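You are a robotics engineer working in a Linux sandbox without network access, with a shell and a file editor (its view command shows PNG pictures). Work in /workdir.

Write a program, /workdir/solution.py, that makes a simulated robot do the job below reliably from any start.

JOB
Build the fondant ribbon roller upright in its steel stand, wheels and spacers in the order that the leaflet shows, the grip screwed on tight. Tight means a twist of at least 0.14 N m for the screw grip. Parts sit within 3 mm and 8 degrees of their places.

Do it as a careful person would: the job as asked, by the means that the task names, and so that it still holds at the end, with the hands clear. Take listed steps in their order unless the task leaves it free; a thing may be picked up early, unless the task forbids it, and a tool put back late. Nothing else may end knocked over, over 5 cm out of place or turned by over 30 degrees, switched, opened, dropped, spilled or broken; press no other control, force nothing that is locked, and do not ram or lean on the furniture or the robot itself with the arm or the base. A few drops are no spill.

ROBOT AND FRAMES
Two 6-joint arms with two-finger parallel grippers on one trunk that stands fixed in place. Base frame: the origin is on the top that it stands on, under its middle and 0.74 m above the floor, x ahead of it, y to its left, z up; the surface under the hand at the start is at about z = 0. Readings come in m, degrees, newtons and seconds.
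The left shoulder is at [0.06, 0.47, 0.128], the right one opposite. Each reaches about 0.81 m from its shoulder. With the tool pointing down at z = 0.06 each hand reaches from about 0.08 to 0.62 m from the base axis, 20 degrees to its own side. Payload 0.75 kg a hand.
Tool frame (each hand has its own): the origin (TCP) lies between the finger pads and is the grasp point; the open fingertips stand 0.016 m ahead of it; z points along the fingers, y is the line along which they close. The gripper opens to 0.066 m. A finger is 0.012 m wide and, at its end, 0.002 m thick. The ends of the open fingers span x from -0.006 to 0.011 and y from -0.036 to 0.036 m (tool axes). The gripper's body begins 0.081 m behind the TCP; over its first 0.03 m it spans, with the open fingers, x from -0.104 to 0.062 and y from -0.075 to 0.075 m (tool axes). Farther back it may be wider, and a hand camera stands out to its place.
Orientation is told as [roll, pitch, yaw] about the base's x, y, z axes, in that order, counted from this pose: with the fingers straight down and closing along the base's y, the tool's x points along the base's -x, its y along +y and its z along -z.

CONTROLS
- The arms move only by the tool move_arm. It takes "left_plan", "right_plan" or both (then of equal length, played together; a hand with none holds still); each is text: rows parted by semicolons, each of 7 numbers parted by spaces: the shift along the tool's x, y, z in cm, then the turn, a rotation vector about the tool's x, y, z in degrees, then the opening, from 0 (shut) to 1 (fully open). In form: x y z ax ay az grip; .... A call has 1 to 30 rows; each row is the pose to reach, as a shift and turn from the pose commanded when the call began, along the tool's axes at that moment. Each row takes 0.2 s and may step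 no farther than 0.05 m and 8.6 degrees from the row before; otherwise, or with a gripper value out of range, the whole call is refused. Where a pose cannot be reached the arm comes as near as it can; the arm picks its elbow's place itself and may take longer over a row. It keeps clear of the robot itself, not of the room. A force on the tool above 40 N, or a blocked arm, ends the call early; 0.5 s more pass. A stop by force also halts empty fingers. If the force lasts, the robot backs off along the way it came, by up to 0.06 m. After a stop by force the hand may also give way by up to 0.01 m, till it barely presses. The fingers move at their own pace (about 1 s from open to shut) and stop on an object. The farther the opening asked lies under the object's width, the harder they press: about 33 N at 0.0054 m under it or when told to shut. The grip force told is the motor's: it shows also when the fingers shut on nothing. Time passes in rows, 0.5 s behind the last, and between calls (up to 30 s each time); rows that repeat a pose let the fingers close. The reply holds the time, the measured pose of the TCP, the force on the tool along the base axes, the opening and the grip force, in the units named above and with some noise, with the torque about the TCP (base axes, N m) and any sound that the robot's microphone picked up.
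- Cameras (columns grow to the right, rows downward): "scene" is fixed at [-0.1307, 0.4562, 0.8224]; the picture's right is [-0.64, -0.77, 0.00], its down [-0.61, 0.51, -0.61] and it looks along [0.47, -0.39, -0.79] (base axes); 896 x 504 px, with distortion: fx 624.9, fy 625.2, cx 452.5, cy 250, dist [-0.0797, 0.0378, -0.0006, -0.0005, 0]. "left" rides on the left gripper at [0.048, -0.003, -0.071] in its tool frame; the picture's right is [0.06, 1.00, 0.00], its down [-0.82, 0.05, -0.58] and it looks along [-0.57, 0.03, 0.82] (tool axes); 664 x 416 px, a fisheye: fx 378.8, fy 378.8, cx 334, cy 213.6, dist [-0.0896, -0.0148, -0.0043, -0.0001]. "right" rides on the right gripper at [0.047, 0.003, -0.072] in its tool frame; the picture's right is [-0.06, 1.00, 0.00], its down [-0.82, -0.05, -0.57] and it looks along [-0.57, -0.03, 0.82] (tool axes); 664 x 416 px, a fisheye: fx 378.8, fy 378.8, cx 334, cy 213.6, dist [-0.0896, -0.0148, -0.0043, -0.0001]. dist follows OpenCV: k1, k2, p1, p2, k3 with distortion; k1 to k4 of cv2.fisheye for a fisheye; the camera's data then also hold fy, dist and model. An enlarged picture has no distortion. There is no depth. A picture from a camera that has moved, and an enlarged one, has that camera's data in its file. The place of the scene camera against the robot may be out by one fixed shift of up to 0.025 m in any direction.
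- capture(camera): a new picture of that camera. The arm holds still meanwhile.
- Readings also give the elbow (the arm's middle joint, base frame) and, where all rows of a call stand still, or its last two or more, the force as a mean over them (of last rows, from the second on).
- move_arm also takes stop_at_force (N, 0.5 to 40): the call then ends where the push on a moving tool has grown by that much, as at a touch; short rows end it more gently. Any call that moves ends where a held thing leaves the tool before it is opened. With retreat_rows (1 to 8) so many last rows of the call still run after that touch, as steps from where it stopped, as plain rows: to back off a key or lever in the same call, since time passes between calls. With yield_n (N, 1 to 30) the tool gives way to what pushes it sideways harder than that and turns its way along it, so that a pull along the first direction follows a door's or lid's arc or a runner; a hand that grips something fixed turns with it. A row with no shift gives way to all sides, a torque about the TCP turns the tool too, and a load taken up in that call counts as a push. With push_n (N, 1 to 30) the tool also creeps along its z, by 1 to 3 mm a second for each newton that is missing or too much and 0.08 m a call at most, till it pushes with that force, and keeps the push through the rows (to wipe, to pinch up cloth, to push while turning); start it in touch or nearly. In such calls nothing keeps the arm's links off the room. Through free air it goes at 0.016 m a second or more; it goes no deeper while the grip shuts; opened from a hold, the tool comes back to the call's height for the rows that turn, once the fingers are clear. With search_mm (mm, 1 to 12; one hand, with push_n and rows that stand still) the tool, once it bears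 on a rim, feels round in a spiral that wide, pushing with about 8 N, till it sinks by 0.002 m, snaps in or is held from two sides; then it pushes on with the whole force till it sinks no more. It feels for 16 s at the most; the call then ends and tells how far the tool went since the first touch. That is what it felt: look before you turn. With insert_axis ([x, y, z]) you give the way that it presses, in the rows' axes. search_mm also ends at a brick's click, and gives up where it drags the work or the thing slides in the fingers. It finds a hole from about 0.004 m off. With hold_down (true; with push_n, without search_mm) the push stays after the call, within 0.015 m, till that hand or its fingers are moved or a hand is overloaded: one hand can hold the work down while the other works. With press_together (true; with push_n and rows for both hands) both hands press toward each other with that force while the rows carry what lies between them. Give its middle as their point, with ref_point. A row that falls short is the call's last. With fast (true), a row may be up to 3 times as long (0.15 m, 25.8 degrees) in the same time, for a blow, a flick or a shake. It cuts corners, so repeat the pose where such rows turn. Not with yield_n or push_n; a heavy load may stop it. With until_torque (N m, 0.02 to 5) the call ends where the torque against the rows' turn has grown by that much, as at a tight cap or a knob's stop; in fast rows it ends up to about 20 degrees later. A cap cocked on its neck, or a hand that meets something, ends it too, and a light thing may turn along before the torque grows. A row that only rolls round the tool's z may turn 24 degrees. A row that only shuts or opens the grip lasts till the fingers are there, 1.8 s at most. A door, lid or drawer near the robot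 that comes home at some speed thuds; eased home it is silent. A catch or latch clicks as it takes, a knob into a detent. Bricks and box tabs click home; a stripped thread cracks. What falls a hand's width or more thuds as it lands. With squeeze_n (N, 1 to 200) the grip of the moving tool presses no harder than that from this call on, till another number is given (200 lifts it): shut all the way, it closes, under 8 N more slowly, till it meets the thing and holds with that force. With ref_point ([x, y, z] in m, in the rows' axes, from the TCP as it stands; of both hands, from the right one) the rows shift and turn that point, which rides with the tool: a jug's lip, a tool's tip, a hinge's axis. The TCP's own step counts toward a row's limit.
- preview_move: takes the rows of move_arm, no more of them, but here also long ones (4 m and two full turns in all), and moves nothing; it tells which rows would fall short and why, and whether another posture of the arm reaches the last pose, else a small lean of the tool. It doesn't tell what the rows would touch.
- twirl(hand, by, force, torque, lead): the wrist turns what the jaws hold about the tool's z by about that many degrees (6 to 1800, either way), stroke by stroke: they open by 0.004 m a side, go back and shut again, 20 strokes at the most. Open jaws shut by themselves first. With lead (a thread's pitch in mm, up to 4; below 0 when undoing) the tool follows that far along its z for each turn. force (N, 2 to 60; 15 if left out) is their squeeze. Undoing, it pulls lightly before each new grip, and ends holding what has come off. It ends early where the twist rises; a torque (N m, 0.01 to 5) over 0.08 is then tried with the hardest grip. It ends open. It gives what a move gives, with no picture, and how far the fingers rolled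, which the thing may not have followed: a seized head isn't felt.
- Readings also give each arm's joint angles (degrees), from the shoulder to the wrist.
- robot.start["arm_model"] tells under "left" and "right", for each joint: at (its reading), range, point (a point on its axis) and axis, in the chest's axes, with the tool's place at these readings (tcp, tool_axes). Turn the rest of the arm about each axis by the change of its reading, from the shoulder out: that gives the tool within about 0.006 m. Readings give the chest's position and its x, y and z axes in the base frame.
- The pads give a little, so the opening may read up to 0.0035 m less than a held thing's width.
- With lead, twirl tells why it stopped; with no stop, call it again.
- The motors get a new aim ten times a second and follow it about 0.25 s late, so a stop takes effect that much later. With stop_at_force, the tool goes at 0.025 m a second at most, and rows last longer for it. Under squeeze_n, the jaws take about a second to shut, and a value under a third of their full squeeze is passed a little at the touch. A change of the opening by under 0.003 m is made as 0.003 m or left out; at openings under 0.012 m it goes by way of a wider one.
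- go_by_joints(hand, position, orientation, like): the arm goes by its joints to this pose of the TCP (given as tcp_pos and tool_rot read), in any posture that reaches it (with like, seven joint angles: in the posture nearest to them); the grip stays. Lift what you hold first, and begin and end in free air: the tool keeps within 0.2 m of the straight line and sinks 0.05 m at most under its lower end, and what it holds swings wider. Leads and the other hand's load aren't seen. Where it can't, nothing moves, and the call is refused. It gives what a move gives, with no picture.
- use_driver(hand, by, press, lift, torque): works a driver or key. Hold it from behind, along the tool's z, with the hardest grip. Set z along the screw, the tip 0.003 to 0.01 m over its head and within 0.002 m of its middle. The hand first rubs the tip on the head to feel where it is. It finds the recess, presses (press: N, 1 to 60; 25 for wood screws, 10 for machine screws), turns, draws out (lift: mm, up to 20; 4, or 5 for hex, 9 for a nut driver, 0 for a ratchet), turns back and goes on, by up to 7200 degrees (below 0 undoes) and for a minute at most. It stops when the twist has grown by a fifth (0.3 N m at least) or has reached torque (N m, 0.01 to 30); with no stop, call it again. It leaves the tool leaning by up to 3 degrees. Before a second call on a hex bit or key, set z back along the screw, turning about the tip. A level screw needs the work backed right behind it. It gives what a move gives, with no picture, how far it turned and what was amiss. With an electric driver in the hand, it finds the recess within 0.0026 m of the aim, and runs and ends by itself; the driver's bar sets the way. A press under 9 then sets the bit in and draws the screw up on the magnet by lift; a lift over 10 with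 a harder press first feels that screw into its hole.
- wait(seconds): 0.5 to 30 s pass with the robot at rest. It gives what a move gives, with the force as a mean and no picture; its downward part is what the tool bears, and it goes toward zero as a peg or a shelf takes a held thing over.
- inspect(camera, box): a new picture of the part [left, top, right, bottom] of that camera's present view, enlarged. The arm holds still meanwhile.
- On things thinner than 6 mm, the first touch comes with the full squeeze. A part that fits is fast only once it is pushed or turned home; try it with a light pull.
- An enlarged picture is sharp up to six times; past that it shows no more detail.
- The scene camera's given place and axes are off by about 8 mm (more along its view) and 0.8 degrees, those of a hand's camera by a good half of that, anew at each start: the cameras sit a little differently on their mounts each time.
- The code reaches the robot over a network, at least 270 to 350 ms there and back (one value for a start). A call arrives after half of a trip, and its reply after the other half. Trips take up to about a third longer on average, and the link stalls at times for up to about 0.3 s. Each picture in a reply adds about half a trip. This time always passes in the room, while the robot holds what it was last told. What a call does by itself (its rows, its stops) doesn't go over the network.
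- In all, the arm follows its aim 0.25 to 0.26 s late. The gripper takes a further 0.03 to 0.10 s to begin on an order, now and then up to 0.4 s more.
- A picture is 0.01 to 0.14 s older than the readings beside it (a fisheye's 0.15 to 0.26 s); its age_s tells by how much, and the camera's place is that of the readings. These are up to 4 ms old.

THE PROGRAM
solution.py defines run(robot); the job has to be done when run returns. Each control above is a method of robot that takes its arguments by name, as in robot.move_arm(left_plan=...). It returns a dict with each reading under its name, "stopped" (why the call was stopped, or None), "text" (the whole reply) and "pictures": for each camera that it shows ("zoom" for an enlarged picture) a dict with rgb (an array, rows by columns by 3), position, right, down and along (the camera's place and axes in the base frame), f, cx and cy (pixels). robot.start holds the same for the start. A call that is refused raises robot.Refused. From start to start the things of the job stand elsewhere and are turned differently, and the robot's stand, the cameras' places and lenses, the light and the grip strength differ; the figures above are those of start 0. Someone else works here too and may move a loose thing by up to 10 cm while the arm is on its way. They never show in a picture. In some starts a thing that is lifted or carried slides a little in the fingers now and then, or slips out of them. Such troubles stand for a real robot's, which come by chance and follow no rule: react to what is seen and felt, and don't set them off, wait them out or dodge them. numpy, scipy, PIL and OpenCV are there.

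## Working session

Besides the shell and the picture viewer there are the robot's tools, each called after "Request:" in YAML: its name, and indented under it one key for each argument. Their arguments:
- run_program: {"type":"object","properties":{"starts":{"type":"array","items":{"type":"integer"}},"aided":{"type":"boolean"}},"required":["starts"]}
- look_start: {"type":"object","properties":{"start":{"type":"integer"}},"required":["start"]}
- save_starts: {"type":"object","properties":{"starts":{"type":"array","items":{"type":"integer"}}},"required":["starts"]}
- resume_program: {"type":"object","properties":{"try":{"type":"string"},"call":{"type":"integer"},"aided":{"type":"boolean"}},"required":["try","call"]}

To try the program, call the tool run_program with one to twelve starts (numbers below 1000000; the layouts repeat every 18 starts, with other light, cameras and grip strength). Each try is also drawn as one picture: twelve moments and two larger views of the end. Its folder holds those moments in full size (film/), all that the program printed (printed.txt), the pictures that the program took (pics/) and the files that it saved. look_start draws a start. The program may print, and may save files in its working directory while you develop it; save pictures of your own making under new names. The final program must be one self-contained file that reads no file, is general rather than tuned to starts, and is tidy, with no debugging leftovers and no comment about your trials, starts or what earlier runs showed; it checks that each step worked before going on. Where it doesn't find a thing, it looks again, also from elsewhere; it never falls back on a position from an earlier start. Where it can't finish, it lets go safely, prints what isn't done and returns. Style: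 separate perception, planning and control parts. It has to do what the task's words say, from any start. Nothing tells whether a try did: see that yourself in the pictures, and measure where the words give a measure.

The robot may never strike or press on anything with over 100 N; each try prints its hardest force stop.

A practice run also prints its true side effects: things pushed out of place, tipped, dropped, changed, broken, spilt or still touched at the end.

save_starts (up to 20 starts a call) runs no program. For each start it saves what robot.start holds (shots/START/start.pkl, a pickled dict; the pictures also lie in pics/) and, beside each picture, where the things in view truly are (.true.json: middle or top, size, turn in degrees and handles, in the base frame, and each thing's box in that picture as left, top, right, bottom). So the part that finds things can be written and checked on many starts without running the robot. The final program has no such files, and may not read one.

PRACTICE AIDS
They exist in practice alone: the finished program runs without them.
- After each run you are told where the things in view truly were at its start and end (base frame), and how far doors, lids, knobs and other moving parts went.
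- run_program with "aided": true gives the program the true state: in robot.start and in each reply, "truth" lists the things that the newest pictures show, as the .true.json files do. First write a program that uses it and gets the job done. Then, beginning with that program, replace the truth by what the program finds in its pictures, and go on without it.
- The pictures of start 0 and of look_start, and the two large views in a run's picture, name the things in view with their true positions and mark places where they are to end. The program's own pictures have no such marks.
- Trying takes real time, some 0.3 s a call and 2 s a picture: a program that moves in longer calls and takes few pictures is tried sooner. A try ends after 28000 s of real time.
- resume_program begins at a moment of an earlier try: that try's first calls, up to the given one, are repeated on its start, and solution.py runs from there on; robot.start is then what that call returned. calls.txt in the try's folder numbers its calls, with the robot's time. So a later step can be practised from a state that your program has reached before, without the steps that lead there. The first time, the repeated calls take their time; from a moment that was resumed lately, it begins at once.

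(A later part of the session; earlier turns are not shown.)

```bash
cd /workdir && cat src/a_head.py src/b_geometry.py src/m_paths.py src/n_looks.py dev/harness.py dev/mk.sh
```

```text
"""Builds the fondant ribbon roller in its stand with a two-armed robot.

The program has five parts: the parts' shapes and the arms' geometry, perception
(pictures to poses and obstacles), planning (grasps and paths), control (moves on
soft joints) and the job itself. Lengths are in metres and angles in radians,
except where a name or a comment says degrees.
"""
import contextlib
import copy
import functools
import itertools
from collections import namedtuple

import cv2
import numpy as np
from scipy import ndimage
from scipy.optimize import least_squares, minimize
from scipy.spatial import ConvexHull, cKDTree
from scipy.spatial.transform import Rotation

MM = 0.001
DEG = np.pi / 180
UP = np.array([0.0, 0.0, 1.0])


class Trouble(Exception):
    """A step did not work out; the message says what was seen or felt."""


class Stopped(Trouble):
    """The robot ended a move early."""


# ----------------------------------------------------------------------------
# Geometry: poses are 4 x 4 matrices; most functions also take stacks of them
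# ----------------------------------------------------------------------------

FINGERS_DOWN = np.diag([-1.0, 1.0, -1.0])


def about(axis, angle):
    """Rotation about the x (0), y (1) or z (2) axis."""
    angle = np.asarray(angle, float)
    i, j = (axis + 1) % 3, (axis + 2) % 3
    axes = np.zeros(angle.shape + (3, 3))
    axes[..., axis, axis] = 1
    axes[..., i, i] = axes[..., j, j] = np.cos(angle)
    axes[..., j, i] = np.sin(angle)
    axes[..., i, j] = -axes[..., j, i]
    return axes


def rotation(vector):
    return Rotation.from_rotvec(vector).as_matrix()


def rotation_vector(axes):
    return Rotation.from_matrix(axes).as_rotvec()


def frame(place=(0.0, 0.0, 0.0), axes=np.eye(3)):
    place = np.asarray(place, float)
    pose = np.zeros(np.broadcast_shapes(place.shape[:-1], axes.shape[:-2]) + (4, 4))
    pose[..., :3, :3] = axes
    pose[..., :3, 3] = place
    pose[..., 3, 3] = 1
    return pose


def inverse(pose):
    return np.linalg.inv(pose)


def shifted(pose, offset):
    return frame(offset) @ pose


def to_world(pose, points):
    return np.asarray(points) @ pose[:3, :3].T + pose[:3, 3]


def to_local(pose, points):
    return (np.asarray(points) - pose[:3, 3]) @ pose[:3, :3]


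def length(vectors):
    return np.linalg.norm(vectors, axis=-1)


def unit(vectors):
    return vectors / np.maximum(length(vectors), 1e-12)[..., None]


def upright(pose):
    """Whether a pose's z axis is about vertical, either way up."""
    return abs(pose[2, 2]) > np.cos(5 * DEG)


def tool_axes(yaw, tilt=0.0, side=0.0):
    """Fingers down, then leaning by tilt (about the closing line) toward the direction yaw."""
    return about(2, yaw) @ about(1, -np.asarray(tilt)) @ about(0, side) @ FINGERS_DOWN


class Chain:
    """Kinematics of one arm: turn, shoulder, elbow and a three-joint wrist."""

    UPPER_ARM = np.array([0.0596, 0.0, 0.300])
    FOREARM = 0.300
    HAND = 0.1997
    LOW = np.array([-170, -99, 20, -170, 15, -170]) * DEG
    HIGH = np.array([170, 66, 165, 170, 122, 170]) * DEG

    def __init__(self, shoulder):
        self.shoulder = np.asarray(shoulder, float)

    def links(self, joints):
        """The tool's pose, the elbow, the wrist and the six joint axes."""
        turn, lift, bend, roll, pitch, spin = np.moveaxis(joints, -1, 0)
        upper = about(2, turn) @ about(1, lift)
        fore = upper @ about(1, bend)
        cuff = fore @ about(2, roll) @ about(1, pitch)
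        elbow = self.shoulder + upper @ self.UPPER_ARM
        wrist = elbow + fore[..., 2] * self.FOREARM
        tool = frame(wrist + cuff[..., 2] * self.HAND, cuff @ about(2, spin))
        axes = np.stack([UP + 0 * elbow, upper[..., 1], upper[..., 1], fore[..., 2], cuff[..., 1], cuff[..., 2]], -2)
        return tool, elbow, wrist, axes

    def pose(self, joints):
        return self.links(joints)[0]

    def joints(self, pose, stretch=False):
        """Joint angles for a tool pose; where the wrist is out of reach, NaN or those of the stretched arm."""
        axes = pose[..., :3, :3]
        x, y, z = np.moveaxis(pose[..., :3, 3] - axes[..., 2] * self.HAND - self.shoulder, -1, 0)
        upper, fore, span = length(self.UPPER_ARM), self.FOREARM, np.sqrt(x * x + y * y + z * z)
        span = np.minimum(span, upper + fore - 1e-6) if stretch else span
        crank = np.arctan2(self.UPPER_ARM[0], self.UPPER_ARM[2])
        with np.errstate(invalid="ignore"):
            lift = np.arctan2(np.hypot(x, y), z) - np.arccos((upper**2 + span**2 - fore**2) / (2 * upper * span)) - crank
            bend = np.arccos((span**2 - upper**2 - fore**2) / (2 * upper * fore)) + crank
        turn = np.arctan2(y, x)
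        rest = np.swapaxes(about(2, turn) @ about(1, lift + bend), -1, -2) @ axes
        return np.stack([turn, lift, bend, np.arctan2(rest[..., 1, 2], rest[..., 0, 2]),
                         np.arccos(np.clip(rest[..., 2, 2], -1, 1)), np.arctan2(rest[..., 2, 1], -rest[..., 2, 0])], -1)

    def allowed(self, joints, slack=0.0):
        return np.all((joints > self.LOW - slack) & (joints < self.HIGH + slack), axis=-1)

    def jacobian(self, joints):
        """Shift and turn of the tool (rows) for each joint (columns)."""
        tool, elbow, wrist, axes = self.links(joints)
        pivots = np.array([self.shoulder, self.shoulder, elbow, wrist, wrist, wrist])
        return np.vstack([np.cross(axes, tool[:3, 3] - pivots).T, axes.T])

    def load(self, joints):
        """Rough torque of the arm's own weight about each joint, N m."""
        tool, elbow, wrist, axes = self.links(joints)
        hand = tool[..., :3, 3] + tool[..., :3, :3] @ np.array([-0.012, 0.0, -0.1])
        at_wrist = 0.55 * (hand - wrist)
        at_elbow = at_wrist + 1.25 * (wrist - elbow)
        at_shoulder = at_elbow + 1.82 * (elbow - self.shoulder)
        moments = np.stack([at_shoulder, at_shoulder, at_elbow, at_wrist, at_wrist, at_wrist], -2)
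        return np.sum(np.cross(moments, -9.81 * UP) * axes, -1)


# ----------------------------------------------------------------------------
# Planning: paths
# ----------------------------------------------------------------------------


def eased(count):
    """Shares of a way that start and end gently."""
    shares = np.arange(1, count + 1) / count
    return 0.35 * shares + 0.65 * (1 - np.cos(np.pi * shares)) / 2


def straight(chain, start, end, step):
    """Joint angles for a straight move of the tool, about step a row."""
    turn = rotation_vector(end[:3, :3] @ start[:3, :3].T)
    shares = eased(int(max(length(end[:3, 3] - start[:3, 3]), 0.3 * length(turn)) / step) + 1)[:, None]
    return chain.joints(frame(start[:3, 3] + shares * (end[:3, 3] - start[:3, 3]), rotation(shares * turn) @ start[:3, :3]))


def sweep(chain, corners, step=0.028):
    """Joint angles for a move through the given joint angles, with the tool going about step a row."""
    fine = np.vstack([np.linspace(a, b, 12) for a, b in zip(corners, corners[1:])])
    poses = chain.pose(fine)
    steps = inverse(poses[:-1]) @ poses[1:]
    way = np.r_[0, np.cumsum(np.maximum(length(steps[:, :3, 3]), 0.3 * length(rotation_vector(steps[:, :3, :3]))))]
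    wanted = eased(int(way[-1] / step) + 2) * way[-1]
    return np.stack([np.interp(wanted, way, joint) for joint in fine.T], 1)


def helix(chain, start, axis, angle, pitch, step):
    """Joint angles for screwing the tool down, clockwise from above, about the z axis of a pose; about step a row."""
    angles = np.linspace(0, angle, int(abs(angle) / step) + 2)[1:]
    return chain.joints(axis @ frame(np.outer(-angles / (2 * np.pi) * pitch, UP), about(2, -angles)) @ inverse(axis) @ start)


def raised(chain, pose, rise, slack=0.0):
    """Joint angles for the tool higher up; out of reach, it leans, then comes nearer to the shoulder. None if nothing helps."""
    inward = unit((chain.shoulder - pose[:3, 3]) * [1, 1, 0])
    yielding = np.arange(40)[:, None]
    axes = rotation(np.cross(UP, inward) * np.minimum(yielding, 12) * DEG) @ pose[:3, :3]
    joints = chain.joints(frame(pose[:3, 3] + UP * rise + inward * np.maximum(yielding - 12, 0) * 0.01, axes))
    return next(iter(joints[chain.allowed(joints, slack) & (joints[:, 2] > 28 * DEG)]), None)


def route(chain, heights, start, end, gap, load=None):
    """A path of joint angles between two postures, rising over whatever is in the way."""
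    def above(joints):
        higher = [raised(chain, chain.pose(joints), rise) for rise in (0.04, 0.08, 0.13, 0.19, 0.25)]
        return [joints] + [each for each in higher if each is not None]

    def rooms(corners):
        return np.minimum(*heights.rooms(chain, sweep(chain, corners, 0.012), gap, load))

    def cost(corners):
        return np.sum(np.interp(rooms(corners) / MM, [-1, 4, 10, 20, 28], [200, 30, 5, 0.5, 0]) + 0.25)

    corners = min(([start, up, down, end] for up in above(start) for down in above(end)), key=cost)
    if not np.trim_zeros(rooms(corners) >= 0).all():
        raise Trouble("the arm has no free way")
    return sweep(chain, corners)


# ----------------------------------------------------------------------------
# Planning: where to look from
# ----------------------------------------------------------------------------

SIGHT = np.array([-np.sin(27 * DEG), 0, np.cos(27 * DEG)])  # the middle of the camera's clear view, in the tool frame

# Survey stations of the left arm (mirrored for the right one): the aim's offset from the middle of the work,
# and the tool's yaw, tilt and side lean in degrees. They differ widely so that they pin down the arm's errors.
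STATIONS = [(0.0, -0.09, -110, 7, 4), (0.03, 0.21, -81, -16, -11), (-0.02, -0.1, -82, -16, 18),
            (0.12, 0.11, -102, 20, -14), (0.01, 0.1, 10, 4, -7), (0.0, -0.15, 41, -28, -1)]

# Where to look as well, a row at a time, while something is missing: aims on the top, and the tool's yaw.
FURTHER_LOOKS = [[(x, y, yaw) for y in ys for x in (0.42, 0.2, 0.0)] for yaw in (-45, 30) for ys in ((0.3, 0.1), (-0.1, -0.3))]


def station_postures(arm, middle, station):
    """Two postures a sidestep apart, high over everything, that look at a station's aim; none if out of reach."""
    dx, dy, yaw, tilt, side = station
    axes = tool_axes(arm.outward * yaw * DEG, tilt * DEG, arm.outward * side * DEG)
    sight = axes @ SIGHT
    place = middle + [dx, arm.outward * dy, 0] - sight * 0.33 / max(-sight[2], 0.6) - axes @ arm.calibration.mount[:3, 3]
    place = np.array([min(place[0], 0.42), place[1], max(place[2], 0.245)])
    for _ in range(30):
        joints = arm.chain.joints(frame(place + np.outer([-0.022, 0.022], axes[:, 1]), axes))
        if arm.chain.allowed(joints).all() and np.all(joints[:, 2] > 30 * DEG) and length(place[:2]) > 0.2:
            return list(joints)
        place[:2] += 0.012 * unit([0.25, 0.42 * arm.outward] - place[:2])
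    return []


def parking_posture(arm):
    return arm.chain.joints(frame([0.26, 0.5 * arm.outward, 0.30], tool_axes(0)))


def lookout(arm, heights, tool, rises, points, hold=None):
    """The posture, a little above and beside a tool pose, from which the camera sees points best, past a held part."""
    ahead, options = unit(tool[:3, 0] * [1, 1, 0]), []
    for rise, aside in itertools.product(rises, np.arange(-15, 16) * 4 * MM):
        joints = raised(arm.chain, shifted(tool, ahead * aside), rise)
        if joints is not None:
            view = arm.outlook(joints)
            seen = view.shows(points, Shape(), tool, [(hold.part.kind.shape, view.tool @ hold.held)] if hold else [])
            cramped = np.min(heights.rooms(arm.chain, joints[None], arm.width(), hold and hold.load())) < 4 * MM
            options.append((min(seen.mean(), 0.92) - 3 * np.hypot(rise, aside) - cramped, joints))
    if not options:
        raise Trouble(f"the {arm.side} arm cannot reach over the place")
    return max(options, key=lambda option: option[0])[1]


import pickle as _pk, time as _tm, os as _os, traceback as _tb
np.set_printoptions(linewidth=200,suppress=True,precision=1)
_R=None; _N=[0]; _OUT=[]
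def _say(s): _OUT.append(s); open('trace.txt','a').write(s+'\n')
class _P(_pk.Pickler):
    def persistent_id(s,o):
        if isinstance(o,Logged): return ('robot',)
        if isinstance(o,type) and globals().get(o.__name__) is o and o.__module__==Job.__module__: return ('g',o.__name__)
        if isinstance(o,(Kind,Grasp)): return next((('g',k) for k,v in globals().items() if v is o),None)
class _U(_pk.Unpickler):
    def persistent_load(s,p): return _R if p[0]=='robot' else globals()[p[1]]
def checkpoint(job,tag,extra={}):
    for a in job.arms: a.reply={k:v for k,v in a.reply.items() if k!='pictures'}
    n=_R.base+_R.calls(); _P(open(f'ck_{n}_{tag}.pkl','wb')).dump((job,extra,n,_R.st)); _say(f'== {tag} call {n} t={_R.t:.0f}')
def trace(tag,view=None,kind=None,fit=None,before=None,others=(),**kw):
    s=''
    if tag=='trouble':
        import sys; _say(f'!! {sys.exc_info()[1]} @{[f.name for f in _tb.extract_tb(sys.exc_info()[2])][1:]}'); return checkpoint(kw['job'],'trouble')
    if tag=='rate':
        if not .3<kw['score']<.75: return
        kw['kind']=kind; del kw['quiet']
    if view is not None:
        shape=getattr(kind,'shape',kind); lk=likeness(kind,fit,[view],others) if kind in ORDER else fit.support
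        _N[0]+=1; d=fit.pose@inverse(before)
        s=f'#{_N[0]} c{_R.base+_R.calls()} {getattr(kind,"name","")[:6]} lk {lk:.2f} sup {fit.support:.2f}/{fit.count} moved {(fit.pose[:3,3]-before[:3,3])/MM} {rotation_vector(d[:3,:3])/DEG}'
        P=view.project(EdgeSearch(shape,fit.pose,[view],.002,others).points); P=P if len(P) else view.project(fit.pose[:3,3])[None]
        c=(P.min(0)+P.max(0))/2; r=max((P.max(0)-P.min(0)).max()*.75,45); k=150/r
        im=cv2.warpAffine(view.rgb,np.array([[k,0,150-k*c[0]],[0,k,150-k*c[1]]]),(300,300),flags=cv2.INTER_CUBIC)
        for u,v in (P-c)*k+150: cv2.circle(im,(int(round(u)),int(round(v))),1,(255,0,0),-1)
        cv2.putText(im,f'{_N[0]} {tag} {lk:.2f}',(3,14),0,.5,(0,160,0),2); cv2.imwrite(f'tr_{_N[0]:03d}.jpg',im[...,::-1])
        _R.note(tag,n=_N[0],kind=getattr(kind,'name',''),pose=fit.pose,before=before,tool=view.tool,cam=view.pose,support=fit.support,lk=lk,count=fit.count)
    _say(f' {tag} {s} '+' '.join(f'{k}={round(v,4) if isinstance(v,float) else v}' for k,v in kw.items()).replace('array',''))
class Logged:
    def __init__(s,r): s._r=r; s.start=r.start; s.Refused=r.Refused; s.st=s.strip(r.start); s.log=[('start',{},s.st)]; s.t=0; s.base=0
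    def strip(s,r):
        d={k:v for k,v in r.items() if k!='pictures'}
        d['pictures']={c:{k:v for k,v in p.items() if k!='rgb'} for c,p in r.get('pictures',{}).items()}
        return d
    def calls(s): return sum(e[0] not in('note','start') for e in s.log)
    def note(s,tag,**kw): s.log.append(('note',dict(tag=tag,**kw),{'pictures':{}}))
    def save(s): _pk.dump(s.log,open('log.pkl','wb'))
    def __getattr__(s,name):
        def f(**kw):
            t=_tm.time(); r=getattr(s._r,name)(**kw); d=s.strip(r); d['real']=_tm.time()-t; s.t=d.get('t',s.t); s.log.append((name,kw,d))
            if d.get('stopped'): _say(f'   stop c{s.base+s.calls()} {name}: {d["stopped"]}')
            snd=[l for l in d.get('text','').split('\n') if 'sound' in l or 'heard' in l]
            if snd: _say(f'   c{s.base+s.calls()} {snd}')
            if s.t>TLIMIT: raise KeyboardInterrupt
            return r
        return f
TLIMIT=1900
def restore(path):
    job,extra,n,st=_U(open(path,'rb')).load(); _R.base=n; _R.st=st; _R.log[0]=('start',{},st); return job,extra
def run(robot):
    global _R
    cv2.setNumThreads(1); _R=Logged(robot)
    try: dev_run(_R)
    except BaseException: print(_tb.format_exc()[-500:]); _say(_tb.format_exc())
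    finally: _R.save(); print('cpu',round(_tm.process_time()),'t',_R.t)
def dev_run(robot):
    job=restore(RESUME)[0] if RESUME else Job(robot)
    for k in range(FIRST,min(LAST,len(ORDER))+1):
        job.reach_stage(k); checkpoint(job,str(k))
    job.withdraw(); print('DONE')
#!/bin/bash
# usage: mk.sh [first last resume-file extra.py]
cd /workdir
{ cat src/[a-y]_*.py dev/harness.py; echo "FIRST,LAST,RESUME=${1:-0},${2:-99},'${3}'"; [ -n "$4" ] && cat $4; } > solution.py
python -m py_compile solution.py
```

Request:
run_program:
  starts: [54,56,57,58,60,62,66,67,68,71]
  aided: true

```text
start 54: the program ran to its end; ended at 1902 s after 795 calls; force stops 0; side effects: none; picture: runs/012_start54/film.png
truly, at the start (base frame, m): roller spindle middle [0.469, 0.339, 0.077], turned 161.0 degrees; washer middle [0.307, -0.057, 0.022], turned -87.0 degrees; edge wheel middle [0.245, 0.167, 0.023], turned -74.0 degrees; narrow spacer middle [0.179, -0.126, 0.023], turned -87.0 degrees; stitch wheel middle [0.135, 0.223, 0.023], turned -74.0 degrees; medium spacer middle [0.241, -0.061, 0.025], turned -87.0 degrees; stitch wheel middle [0.308, 0.273, 0.023], turned -74.0 degrees; narrow spacer middle [0.245, -0.123, 0.023], turned -87.0 degrees; edge wheel middle [0.158, 0.142, 0.023], turned -74.0 degrees; wide spacer middle [0.311, -0.119, 0.03], turned -87.0 degrees; wavy wheel middle [0.221, 0.248, 0.023], turned -74.0 degrees; washer middle [0.175, -0.064, 0.022], turned -87.0 degrees; screw grip middle [0.306, -0.006, 0.015], turned -103.0 degrees; centre rod middle [0.246, -0.209, 0.099], turned 90.0 degrees; spacer peg board middle [0.279, -0.09, 0.015], turned -87.0 degrees; nozzle cover middle [0.323, 0.367, 0.021], turned 90.0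 degrees
truly, at the end (base frame, m): roller spindle middle [0.298, 0.07, 0.085], turned 90.0 degrees; edge wheel middle [0.298, 0.07, 0.077], turned -133.0 degrees; stitch wheel middle [0.298, 0.071, 0.103], turned -60.0 degrees; medium spacer middle [0.298, 0.071, 0.096], turned -155.0 degrees; stitch wheel middle [0.298, 0.07, 0.088], turned -89.0 degrees; edge wheel middle [0.298, 0.07, 0.114], turned -44.0 degrees; wide spacer middle [0.298, 0.071, 0.127], turned 171.0 degrees; wavy wheel middle [0.298, 0.07, 0.139], turned -44.0 degrees; washer middle [0.061, 0.282, 0.002], turned -85.0 degrees; screw grip middle [0.306, -0.006, 0.015], turned -103.0 degrees; centre rod middle [0.246, -0.209, 0.099], turned 90.0 degrees; short dowel straw middle [0.2, -0.209, 0.049], turned 90.0 degrees; short dowel straw middle [0.2, -0.255, 0.049], turned 90.0 degrees; long dowel straw middle [0.246, -0.255, 0.067], turned 90.0 degrees; short dowel straw middle [0.2, -0.301, 0.049], turned 90.0 degrees; long dowel straw middle [0.246, -0.301, 0.067], turned 90.0 degrees
Step 12: the hand has no room to put the part down.
Step 12: the hand has no room to put the part down.
Step 12: the hand has no room to put the part down.
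Step 12: no loose washer was found.
Step 12: no loose washer was found.
Step 12: no loose washer was found.
~~~~~~~^^^^^^
  File "solution.py", line 1606, in follow
    self.send(commands + commands[-1:], **options)
    ~~~~~~~~~^^^^^^^^^^^^^^^^^^^^^^^^^^^^^^^^^^^^^
  File "solution.py", line 1587, in send
    self.reply = self.robot.move_arm(**{self.side + "_plan": plan}, **options)
                 ~~~~~~~~~~~~~~~~~~~^^^^^^^^^^^^^^^^^^^^^^^^^^^^^^^^^^^^^^^^^^
  File "solution.py", line 2108, in f
    if s.t>TLIMIT: raise KeyboardInterrupt
                   ^^^^^^^^^^^^^^^^^^^^^^^
KeyboardInterrupt

cpu 600 t 1902.3

start 56: the program ran to its end; ended at 1165 s after 515 calls; force stops 0; side effects: none; picture: runs/012_start56/film.png
truly, at the start (base frame, m): roller spindle middle [0.196, 0.143, 0.077], turned -33.0 degrees; washer middle [0.371, -0.027, 0.022], turned -93.0 degrees; edge wheel middle [0.383, 0.192, 0.023], turned -86.0 degrees; narrow spacer middle [0.236, -0.081, 0.023], turned -93.0 degrees; stitch wheel middle [0.287, 0.269, 0.023], turned -86.0 degrees; medium spacer middle [0.305, -0.023, 0.025], turned -93.0 degrees; stitch wheel middle [0.466, 0.282, 0.023], turned -86.0 degrees; narrow spacer middle [0.302, -0.085, 0.023], turned -93.0 degrees; edge wheel middle [0.293, 0.185, 0.023], turned -86.0 degrees; wide spacer middle [0.368, -0.089, 0.03], turned -93.0 degrees; wavy wheel middle [0.377, 0.275, 0.023], turned -86.0 degrees; washer middle [0.24, -0.019, 0.022], turned -93.0 degrees; screw grip middle [0.447, 0.034, 0.015], turned 124.0 degrees; centre rod middle [0.296, -0.209, 0.099], turned 90.0 degrees; spacer peg board middle [0.34, -0.056, 0.015], turned -93.0 degrees; wheel peg board middle [0.38, 0.233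, 0.018], turned -86.0 degrees
truly, at the end (base frame, m): roller spindle middle [0.348, 0.07, 0.085], turned 0.0 degrees; washer middle [0.348, 0.07, 0.144], turned -80.0 degrees; edge wheel middle [0.348, 0.071, 0.114], turned -86.0 degrees; narrow spacer middle [0.349, 0.071, 0.109], turned -66.0 degrees; stitch wheel middle [0.348, 0.071, 0.103], turned -102.0 degrees; medium spacer middle [0.348, 0.071, 0.096], turned -72.0 degrees; stitch wheel middle [0.348, 0.071, 0.088], turned -84.0 degrees; narrow spacer middle [0.349, 0.071, 0.082], turned -67.0 degrees; edge wheel middle [0.348, 0.071, 0.077], turned -87.0 degrees; wide spacer middle [0.349, 0.071, 0.127], turned -95.0 degrees; wavy wheel middle [0.348, 0.07, 0.139], turned -116.0 degrees; washer middle [0.348, 0.071, 0.072], turned -60.0 degrees; screw grip middle [0.432, -0.104, 0.025], turned 56.0 degrees; spacer peg board middle [0.342, -0.056, 0.015], turned -93.0 degrees; wheel peg board middle [0.379, 0.234, 0.018], turned -86.0 degrees; pinstriped tier middle [0.358, -0.54, 0.054], turned -90.0 degrees
Step 13: the fingers did not get the screw grip.
Step 13: the screw grip is not where it was.
Step 13: the screw grip cannot be made out between the fingers.
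^^^^^^^^^^^^^^^^^^^^^^^^^^^^^^^^^^
  File "solution.py", line 2104, in f
    t=_tm.time(); r=getattr(s._r,name)(**kw); d=s.strip(r); d['real']=_tm.time()-t; s.t=d.get('t',s.t); s.log.append((name,kw,d))
                    ~~~~~~~~~~~~~~~~~~^^^^^^
    return self._answer()
           ~~~~~~~~~~~~^^
Refused: row 1 steps farther than a row can; nothing moved

cpu 197 t 1164.5

start 57: the program ran to its end; ended at 1116 s after 523 calls; force stops 0; side effects: roller washer1 is still touched; picture: runs/012_start57/film.png
truly, at the start (base frame, m): roller spindle middle [0.185, 0.041, 0.077], turned 27.0 degrees; washer middle [0.265, -0.05, 0.022], turned -90.0 degrees; edge wheel middle [0.367, 0.182, 0.023], turned -77.0 degrees; narrow spacer middle [0.133, -0.112, 0.023], turned -90.0 degrees; stitch wheel middle [0.26, 0.243, 0.023], turned -77.0 degrees; medium spacer middle [0.199, -0.05, 0.025], turned -90.0 degrees; stitch wheel middle [0.435, 0.285, 0.023], turned -77.0 degrees; narrow spacer middle [0.199, -0.112, 0.023], turned -90.0 degrees; edge wheel middle [0.279, 0.162, 0.023], turned -77.0 degrees; wide spacer middle [0.265, -0.112, 0.03], turned -90.0 degrees; wavy wheel middle [0.347, 0.264, 0.023], turned -77.0 degrees; washer middle [0.133, -0.05, 0.022], turned -90.0 degrees; screw grip middle [0.338, -0.161, 0.019], turned -42.0 degrees; centre rod middle [0.296, -0.209, 0.099], turned 90.0 degrees; long dowel straw middle [0.296, -0.255, 0.067], turned 90.0 degrees; short dowel straw middle [0.25, -0.209, 0.049], turned 90.0 degrees
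truly, at the end (base frame, m): roller spindle middle [0.348, 0.07, 0.085], turned 90.0 degrees; washer middle [0.348, 0.071, 0.072], turned -48.0 degrees; edge wheel middle [0.348, 0.07, 0.114], turned 133.0 degrees; narrow spacer middle [0.348, 0.071, 0.082], turned -56.0 degrees; stitch wheel middle [0.348, 0.07, 0.088], turned -121.0 degrees; medium spacer middle [0.348, 0.071, 0.096], turned -59.0 degrees; stitch wheel middle [0.349, 0.07, 0.103], turned -106.0 degrees; narrow spacer middle [0.349, 0.07, 0.109], turned 126.0 degrees; edge wheel middle [0.348, 0.071, 0.077], turned -48.0 degrees; wide spacer middle [0.348, 0.07, 0.127], turned -72.0 degrees; wavy wheel middle [0.348, 0.071, 0.139], turned -136.0 degrees; washer middle [0.132, -0.048, 0.301], turned -89.0 degrees; screw grip middle [0.337, -0.16, 0.019], turned -43.0 degrees; pinstriped tier middle [0.358, -0.54, 0.054], turned -90.0 degrees; long dowel straw middle [0.25, -0.347, 0.067], turned 90.0 degrees; long dowel straw middle [0.296, -0.347, 0.067], turned 90.0 degrees
Step 2: the washer did not go onto the rod.
Step 4: the narrow spacer is not seen in its place.
Step 8: no hand has room to move the narrow spacer.
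Step 8: the narrow spacer cannot be made out between the fingers.
Step 8: the narrow spacer cannot be made out between the fingers.
Step 8: the narrow spacer cannot be made out between the fingers.
Step 12: the hand has no room to put the part down.
Step 12: the hand has no room to put the part down.
Step 12: the hand has no room to put the part down.
Step 12: the arm has no free way.
Step 12: the arm has no free way.
Step 12: the arm has no free way.
Step 12: the arm has no free way.
Traceback (most recent call last):
  File "solution.py", line 2117, in run
    try: dev_run(_R)
         ~~~~~~~^^^^
  File "solution.py", line 2123, in dev_run
    job.reach_stage(k); checkpoint(job,str(k))
    ~~~~~~~~~~~~~~~^^^
  File "solution.py", line 2049, in reach_stage
    raise Trouble(f"the {ORDER[count - 1].name} could not be put in its place")
<run_path>.Trouble: the washer could not be put in its place

cpu 195 t 1115.4

start 58: the program ran to its end; ended at 969 s after 395 calls; force stops 0; side effects: none; picture: runs/012_start58/film.png
truly, at the start (base frame, m): roller spindle middle [0.411, 0.125, 0.077], turned -85.0 degrees; washer middle [0.298, 0.011, 0.022], turned -84.0 degrees; edge wheel middle [0.362, 0.233, 0.023], turned -95.0 degrees; narrow spacer middle [0.173, -0.064, 0.023], turned -84.0 degrees; stitch wheel middle [0.279, 0.324, 0.023], turned -95.0 degrees; medium spacer middle [0.232, 0.004, 0.025], turned -84.0 degrees; stitch wheel middle [0.459, 0.309, 0.023], turned -95.0 degrees; narrow spacer middle [0.238, -0.057, 0.023], turned -84.0 degrees; edge wheel middle [0.272, 0.24, 0.023], turned -95.0 degrees; wide spacer middle [0.304, -0.051, 0.03], turned -84.0 degrees; wavy wheel middle [0.369, 0.316, 0.023], turned -95.0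 degrees; washer middle [0.166, -0.002, 0.022], turned -84.0 degrees; screw grip middle [0.502, 0.057, 0.015], turned 111.0 degrees; centre rod middle [0.296, -0.159, 0.099], turned 90.0 degrees; long dowel straw middle [0.296, -0.205, 0.067], turned 90.0 degrees; short dowel straw middle [0.25, -0.159, 0.049], turned 90.0 degrees
truly, at the end (base frame, m): roller spindle middle [0.348, 0.12, 0.085], turned 177.0 degrees; washer middle [0.348, 0.12, 0.072], turned -41.0 degrees; edge wheel middle [0.348, 0.12, 0.077], turned -146.0 degrees; stitch wheel middle [0.348, 0.12, 0.088], turned -114.0 degrees; medium spacer middle [0.348, 0.12, 0.096], turned -42.0 degrees; stitch wheel middle [0.348, 0.12, 0.103], turned -84.0 degrees; narrow spacer middle [0.348, 0.12, 0.082], turned -25.0 degrees; edge wheel middle [0.348, 0.12, 0.114], turned -130.0 degrees; wavy wheel middle [0.348, 0.12, 0.139], turned -114.0 degrees; washer middle [0.348, 0.12, 0.144], turned -47.0 degrees; screw grip middle [0.348, 0.12, 0.172], turned -5.0 degrees; pinstriped tier middle [0.358, -0.49, 0.054], turned -90.0 degrees; screw ring middle [0.233, 0.487, 0.013], turned 90.0 degrees; nozzle cover middle [0.233, 0.417, 0.021], turned 90.0 degrees; screw ring middle [0.303, 0.487, 0.013], turned 90.0 degrees; nozzle cover middle [0.303, 0.417, 0.021], turned 90.0 degrees
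DONE
cpu 121 t 969.0

start 60: the program ran to its end; ended at 1034 s after 412 calls; force stops 0; side effects: none; picture: runs/012_start60/film.png
truly, at the start (base frame, m): roller spindle middle [0.433, 0.098, 0.016], turned -174.0 degrees; washer middle [0.243, -0.008, 0.022], turned -85.0 degrees; edge wheel middle [0.316, 0.247, 0.023], turned -89.0 degrees; narrow spacer middle [0.117, -0.082, 0.023], turned -85.0 degrees; stitch wheel middle [0.224, 0.329, 0.023], turned -89.0 degrees; medium spacer middle [0.177, -0.014, 0.025], turned -85.0 degrees; stitch wheel middle [0.404, 0.333, 0.023], turned -89.0 degrees; narrow spacer middle [0.183, -0.076, 0.023], turned -85.0 degrees; edge wheel middle [0.226, 0.245, 0.023], turned -89.0 degrees; wide spacer middle [0.248, -0.07, 0.03], turned -85.0 degrees; wavy wheel middle [0.314, 0.331, 0.023], turned -89.0 degrees; washer middle [0.111, -0.02, 0.022], turned -85.0 degrees; screw grip middle [0.359, 0.141, 0.015], turned 137.0 degrees; pinstriped tier middle [0.308, -0.49, 0.054], turned -90.0 degrees; nozzle cover middle [0.323, 0.417, 0.021], turned 90.0 degrees; wheel peg board middle [0.315, 0.289, 0.018], turned -89.0 degrees
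truly, at the end (base frame, m): roller spindle middle [0.298, 0.12, 0.085], turned 89.0 degrees; edge wheel middle [0.298, 0.12, 0.077], turned -155.0 degrees; stitch wheel middle [0.298, 0.12, 0.088], turned -106.0 degrees; medium spacer middle [0.298, 0.119, 0.096], turned -54.0 degrees; stitch wheel middle [0.298, 0.119, 0.103], turned -107.0 degrees; edge wheel middle [0.298, 0.12, 0.114], turned -152.0 degrees; wide spacer middle [0.298, 0.12, 0.127], turned -104.0 degrees; wavy wheel middle [0.298, 0.12, 0.139], turned -62.0 degrees; washer middle [0.298, 0.12, 0.144], turned -179.0 degrees; screw grip middle [0.298, 0.12, 0.172], turned 171.0 degrees; pinstriped tier middle [0.308, -0.49, 0.054], turned -90.0 degrees; screw ring middle [0.253, 0.487, 0.013], turned 90.0 degrees; nozzle cover middle [0.253, 0.417, 0.021], turned 90.0 degrees; screw ring middle [0.323, 0.487, 0.013], turned 90.0 degrees; nozzle cover middle [0.323, 0.417, 0.021], turned 90.0 degrees; screw ring middle [0.183, 0.487, 0.013], turned 90.0 degrees
DONE
cpu 144 t 1034.3

start 62: the program ran to its end; ended at 1680 s after 678 calls; force stops 0; side effects: none; picture: runs/012_start62/film.png
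truly, at the start (base frame, m): roller spindle middle [-0.037, 0.19, 0.018], turned -30.0 degrees; washer middle [0.259, -0.08, 0.022], turned -79.0 degrees; edge wheel middle [0.237, 0.127, 0.023], turned -91.0 degrees; narrow spacer middle [0.142, -0.167, 0.023], turned -79.0 degrees; stitch wheel middle [0.148, 0.212, 0.023], turned -91.0 degrees; medium spacer middle [0.194, -0.093, 0.025], turned -79.0 degrees; stitch wheel middle [0.328, 0.211, 0.023], turned -91.0 degrees; narrow spacer middle [0.206, -0.154, 0.023], turned -79.0 degrees; edge wheel middle [0.147, 0.128, 0.023], turned -91.0 degrees; wide spacer middle [0.271, -0.141, 0.03], turned -79.0 degrees; wavy wheel middle [0.238, 0.211, 0.023], turned -91.0 degrees; washer middle [0.129, -0.106, 0.022], turned -79.0 degrees; screw grip middle [0.385, -0.186, 0.015], turned -113.0 degrees; centre rod middle [0.246, -0.259, 0.099], turned 90.0 degrees; wheel peg board middle [0.237, 0.169, 0.018], turned -91.0 degrees; long dowel straw middle [0.246, -0.305, 0.067], turned 90.0 degrees
truly, at the end (base frame, m): roller spindle middle [0.298, 0.02, 0.085], turned -93.0 degrees; edge wheel middle [0.298, 0.02, 0.077], turned -156.0 degrees; stitch wheel middle [0.298, 0.02, 0.103], turned -76.0 degrees; medium spacer middle [0.298, 0.02, 0.096], turned -112.0 degrees; stitch wheel middle [0.298, 0.02, 0.088], turned -108.0 degrees; narrow spacer middle [0.298, 0.02, 0.082], turned -25.0 degrees; edge wheel middle [0.298, 0.02, 0.114], turned -154.0 degrees; wide spacer middle [0.298, 0.02, 0.127], turned -112.0 degrees; wavy wheel middle [0.298, 0.02, 0.139], turned -153.0 degrees; washer middle [0.298, 0.02, 0.144], turned -49.0 degrees; screw grip middle [0.298, 0.02, 0.172], turned 84.0 degrees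; long dowel straw middle [0.246, -0.397, 0.067], turned 90.0 degrees; long dowel straw middle [0.2, -0.397, 0.067], turned 90.0 degrees; pinstriped tier middle [0.308, -0.59, 0.054], turned -90.0 degrees; long dowel straw middle [0.246, -0.351, 0.067], turned 90.0 degrees; bottle holder middle [0.298, 0.565, 0.015], turned -90.0 degrees
Step 6: the medium spacer did not go onto the rod.
Step 11: the wavy wheel did not go onto the rod.
Step 13: the arm has no free way.
Step 13: the arm has no free way.
Step 13: the arm has no free way.
Step 13: the left arm stopped: stopped in row 16 (left hand): the held thing left the tool; the commanded pose is now the measured one.
Step 13: the left arm stopped: stopped in row 18 (left hand): the held thing left the tool; the commanded pose is now the measured one.
DONE
cpu 228 t 1680.3

start 66: the program ran to its end; ended at 1142 s after 429 calls; force stops 0; side effects: none; picture: runs/012_start66/film.png
truly, at the start (base frame, m): roller spindle middle [0.428, 0.024, 0.087], turned -158.0 degrees; washer middle [0.291, -0.124, 0.022], turned -116.0 degrees; edge wheel middle [0.304, 0.061, 0.023], turned -96.0 degrees; narrow spacer middle [0.146, -0.121, 0.023], turned -116.0 degrees; stitch wheel middle [0.223, 0.154, 0.023], turned -96.0 degrees; medium spacer middle [0.232, -0.095, 0.025], turned -116.0 degrees; stitch wheel middle [0.402, 0.135, 0.023], turned -96.0 degrees; narrow spacer middle [0.205, -0.15, 0.023], turned -116.0 degrees; edge wheel middle [0.214, 0.07, 0.023], turned -96.0 degrees; wide spacer middle [0.264, -0.18, 0.03], turned -116.0 degrees; wavy wheel middle [0.312, 0.144, 0.023], turned -96.0 degrees; washer middle [0.173, -0.065, 0.022], turned -116.0 degrees; screw grip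 middle [0.432, -0.085, 0.015], turned -155.0 degrees; centre rod middle [0.246, -0.309, 0.099], turned 90.0 degrees; wheel peg board middle [0.308, 0.103, 0.018], turned -96.0 degrees; spacer peg board middle [0.251, -0.138, 0.015], turned -116.0 degrees
truly, at the end (base frame, m): roller spindle middle [0.298, -0.03, 0.085], turned 178.0 degrees; edge wheel middle [0.298, -0.03, 0.114], turned -101.0 degrees; stitch wheel middle [0.298, -0.03, 0.088], turned -131.0 degrees; medium spacer middle [0.298, -0.03, 0.096], turned 133.0 degrees; stitch wheel middle [0.298, -0.03, 0.103], turned -111.0 degrees; edge wheel middle [0.298, -0.03, 0.077], turned -116.0 degrees; wide spacer middle [0.298, -0.03, 0.127], turned -74.0 degrees; wavy wheel middle [0.298, -0.03, 0.139], turned -99.0 degrees; washer middle [0.298, -0.03, 0.144], turned -119.0 degrees; screw grip middle [0.298, -0.03, 0.172], turned 82.0 degrees; long dowel straw middle [0.246, -0.447, 0.067], turned 90.0 degrees; long dowel straw middle [0.2, -0.447, 0.067], turned 90.0 degrees; long dowel straw middle [0.246, -0.401, 0.067], turned 90.0 degrees; long dowel straw middle [0.246, -0.355, 0.067], turned 90.0 degrees; short dowel straw middle [0.2, -0.401, 0.049], turned 90.0 degrees; centre rod middle [0.246, -0.309, 0.099], turned 90.0 degrees
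DONE
cpu 159 t 1142.3

start 67: the program ran to its end; ended at 1076 s after 470 calls; force stops 0; side effects: none; picture: runs/012_start67/film.png
truly, at the start (base frame, m): roller spindle middle [0.433, 0.104, 0.087], turned 11.0 degrees; washer middle [0.336, -0.156, 0.022], turned -87.0 degrees; edge wheel middle [0.306, 0.091, 0.023], turned -96.0 degrees; narrow spacer middle [0.207, -0.224, 0.023], turned -87.0 degrees; stitch wheel middle [0.225, 0.183, 0.023], turned -96.0 degrees; medium spacer middle [0.27, -0.16, 0.025], turned -87.0 degrees; stitch wheel middle [0.404, 0.166, 0.023], turned -96.0 degrees; narrow spacer middle [0.273, -0.221, 0.023], turned -87.0 degrees; edge wheel middle [0.217, 0.1, 0.023], turned -96.0 degrees; wide spacer middle [0.339, -0.218, 0.03], turned -87.0 degrees; wavy wheel middle [0.314, 0.175, 0.023], turned -96.0 degrees; washer middle [0.204, -0.163, 0.022], turned -87.0 degrees; screw grip middle [0.135, -0.252, 0.015], turned 164.0 degrees; centre rod middle [0.246, -0.309, 0.099], turned 90.0 degrees; long dowel straw middle [0.246, -0.355, 0.067], turned 90.0 degrees; grass tier middle [0.383, -0.385, 0.031], turned -90.0 degrees
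truly, at the end (base frame, m): roller spindle middle [0.298, -0.03, 0.085], turned -90.0 degrees; edge wheel middle [0.299, -0.03, 0.077], turned -95.0 degrees; stitch wheel middle [0.059, 0.221, 0.003], turned -126.0 degrees; medium spacer middle [0.299, -0.03, 0.096], turned 4.0 degrees; stitch wheel middle [0.298, -0.03, 0.088], turned -139.0 degrees; narrow spacer middle [0.273, -0.221, 0.023], turned -87.0 degrees; edge wheel middle [0.217, 0.1, 0.023], turned -96.0 degrees; wide spacer middle [0.339, -0.218, 0.03], turned -87.0 degrees; wavy wheel middle [0.315, 0.174, 0.023], turned -96.0 degrees; washer middle [0.204, -0.163, 0.022], turned -87.0 degrees; screw grip middle [0.135, -0.252, 0.015], turned 164.0 degrees; nozzle cover middle [0.183, 0.267, 0.021], turned 90.0 degrees; screw ring middle [0.183, 0.337, 0.013], turned 90.0 degrees; nozzle cover middle [0.253, 0.267, 0.021], turned 90.0 degrees; screw ring middle [0.253, 0.337, 0.013], turned 90.0 degrees; long dowel straw middle [0.246, -0.447, 0.067], turned 90.0 degrees
Step 3: the edge wheel did not go onto the rod.
Step 3: the edge wheel did not go onto the rod.
Step 7: the stitch wheel did not go onto the rod.
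Step 7: the stitch wheel did not go onto the rod.
Step 7: the stitch wheel did not go onto the rod.
Step 7: the stitch wheel is not where it was.
Step 7: the stitch wheel is not where it was.
Step 7: the stitch wheel is not where it was.
Step 7: the stitch wheel is not where it was.
Traceback (most recent call last):
  File "solution.py", line 2117, in run
    try: dev_run(_R)
         ~~~~~~~^^^^
  File "solution.py", line 2123, in dev_run
    job.reach_stage(k); checkpoint(job,str(k))
    ~~~~~~~~~~~~~~~^^^
  File "solution.py", line 2049, in reach_stage
    raise Trouble(f"the {ORDER[count - 1].name} could not be put in its place")
<run_path>.Trouble: the stitch wheel could not be put in its place

cpu 186 t 1074.8

start 68: the program ran to its end; ended at 1192 s after 499 calls; force stops 0; side effects: none; picture: runs/012_start68/film.png
truly, at the start (base frame, m): roller spindle middle [0.295, 0.175, 0.077], turned -150.0 degrees; washer middle [0.389, 0.02, 0.022], turned -81.0 degrees; edge wheel middle [0.284, 0.24, 0.023], turned -92.0 degrees; narrow spacer middle [0.268, -0.061, 0.023], turned -81.0 degrees; stitch wheel middle [0.197, 0.327, 0.023], turned -92.0 degrees; medium spacer middle [0.324, 0.01, 0.025], turned -81.0 degrees; stitch wheel middle [0.377, 0.32, 0.023], turned -92.0 degrees; narrow spacer middle [0.333, -0.051, 0.023], turned -81.0 degrees; edge wheel middle [0.194, 0.243, 0.023], turned -92.0 degrees; wide spacer middle [0.399, -0.041, 0.03], turned -81.0 degrees; wavy wheel middle [0.287, 0.324, 0.023], turned -92.0 degrees; washer middle [0.259, 0.0, 0.022], turned -81.0 degrees; screw grip middle [0.16, 0.013, 0.015], turned -136.0 degrees; centre rod middle [0.296, -0.159, 0.099], turned 90.0 degrees; spacer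 peg board middle [0.364, -0.015, 0.015], turned -81.0 degrees; long dowel straw middle [0.296, -0.205, 0.067], turned 90.0 degrees
truly, at the end (base frame, m): roller spindle middle [0.348, 0.12, 0.085], turned -93.0 degrees; washer middle [0.348, 0.12, 0.144], turned -39.0 degrees; edge wheel middle [0.348, 0.12, 0.077], turned -111.0 degrees; narrow spacer middle [0.348, 0.12, 0.082], turned 123.0 degrees; stitch wheel middle [0.348, 0.12, 0.103], turned -94.0 degrees; medium spacer middle [0.348, 0.12, 0.096], turned -22.0 degrees; stitch wheel middle [0.348, 0.12, 0.088], turned -65.0 degrees; edge wheel middle [0.348, 0.12, 0.114], turned -51.0 degrees; wide spacer middle [0.348, 0.12, 0.127], turned -71.0 degrees; wavy wheel middle [0.348, 0.12, 0.139], turned -51.0 degrees; washer middle [0.348, 0.12, 0.072], turned -127.0 degrees; screw grip middle [0.348, 0.12, 0.172], turned 20.0 degrees; pinstriped tier middle [0.358, -0.49, 0.054], turned -90.0 degrees; screw ring middle [0.233, 0.487, 0.013], turned 90.0 degrees; nozzle cover middle [0.233, 0.417, 0.021], turned 90.0 degrees; screw ring middle [0.303, 0.487, 0.013], turned 90.0 degrees
Step 4: the narrow spacer did not go onto the rod.
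Step 13: the left arm stopped: stopped in row 15 (left hand): the held thing left the tool; the commanded pose is now the measured one.
DONE
cpu 156 t 1192.1

start 71: the program ran to its end; ended at 1293 s after 502 calls; force stops 0; side effects: none; picture: runs/012_start71/film.png
truly, at the start (base frame, m): roller spindle middle [0.393, 0.032, 0.077], turned 64.0 degrees; washer middle [0.323, -0.055, 0.022], turned -92.0 degrees; edge wheel middle [0.303, 0.192, 0.023], turned -96.0 degrees; narrow spacer middle [0.188, -0.112, 0.023], turned -92.0 degrees; stitch wheel middle [0.222, 0.285, 0.023], turned -96.0 degrees; medium spacer middle [0.257, -0.053, 0.025], turned -92.0 degrees; stitch wheel middle [0.401, 0.266, 0.023], turned -96.0 degrees; narrow spacer middle [0.254, -0.115, 0.023], turned -92.0 degrees; edge wheel middle [0.213, 0.202, 0.023], turned -96.0 degrees; wide spacer middle [0.32, -0.117, 0.03], turned -92.0 degrees; wavy wheel middle [0.312, 0.275, 0.023], turned -96.0 degrees; washer middle [0.191, -0.05, 0.022], turned -92.0 degrees; screw grip middle [0.231, 0.09, 0.015], turned -154.0 degrees; centre rod middle [0.246, -0.209, 0.099], turned 90.0 degrees; spacer peg board middle [0.292, -0.085, 0.015], turned -92.0 degrees; long dowel straw middle [0.246, -0.255, 0.067], turned 90.0 degrees
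truly, at the end (base frame, m): roller spindle middle [0.298, 0.07, 0.085], turned 177.0 degrees; edge wheel middle [0.298, 0.07, 0.077], turned -114.0 degrees; stitch wheel middle [0.298, 0.07, 0.103], turned -111.0 degrees; medium spacer middle [0.298, 0.07, 0.096], turned -174.0 degrees; stitch wheel middle [0.298, 0.07, 0.088], turned -8.0 degrees; narrow spacer middle [0.298, 0.07, 0.082], turned -24.0 degrees; edge wheel middle [0.298, 0.07, 0.114], turned -66.0 degrees; wide spacer middle [0.298, 0.07, 0.127], turned 160.0 degrees; wavy wheel middle [0.298, 0.07, 0.139], turned -159.0 degrees; washer middle [0.298, 0.07, 0.144], turned -63.0 degrees; screw grip middle [0.298, 0.07, 0.172], turned -141.0 degrees; pinstriped tier middle [0.308, -0.54, 0.054], turned -90.0 degrees; long dowel straw middle [0.246, -0.347, 0.067], turned 90.0 degrees; long dowel straw middle [0.2, -0.347, 0.067], turned 90.0 degrees; screw ring middle [0.183, 0.437, 0.013], turned 90.0 degrees; nozzle cover middle [0.253, 0.367, 0.021], turned 90.0 degrees
Step 13: the arm has no free way.
Step 13: the left arm stopped: stopped in row 16 (left hand): the held thing left the tool; the commanded pose is now the measured one.
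DONE
cpu 188 t 1293.2
```

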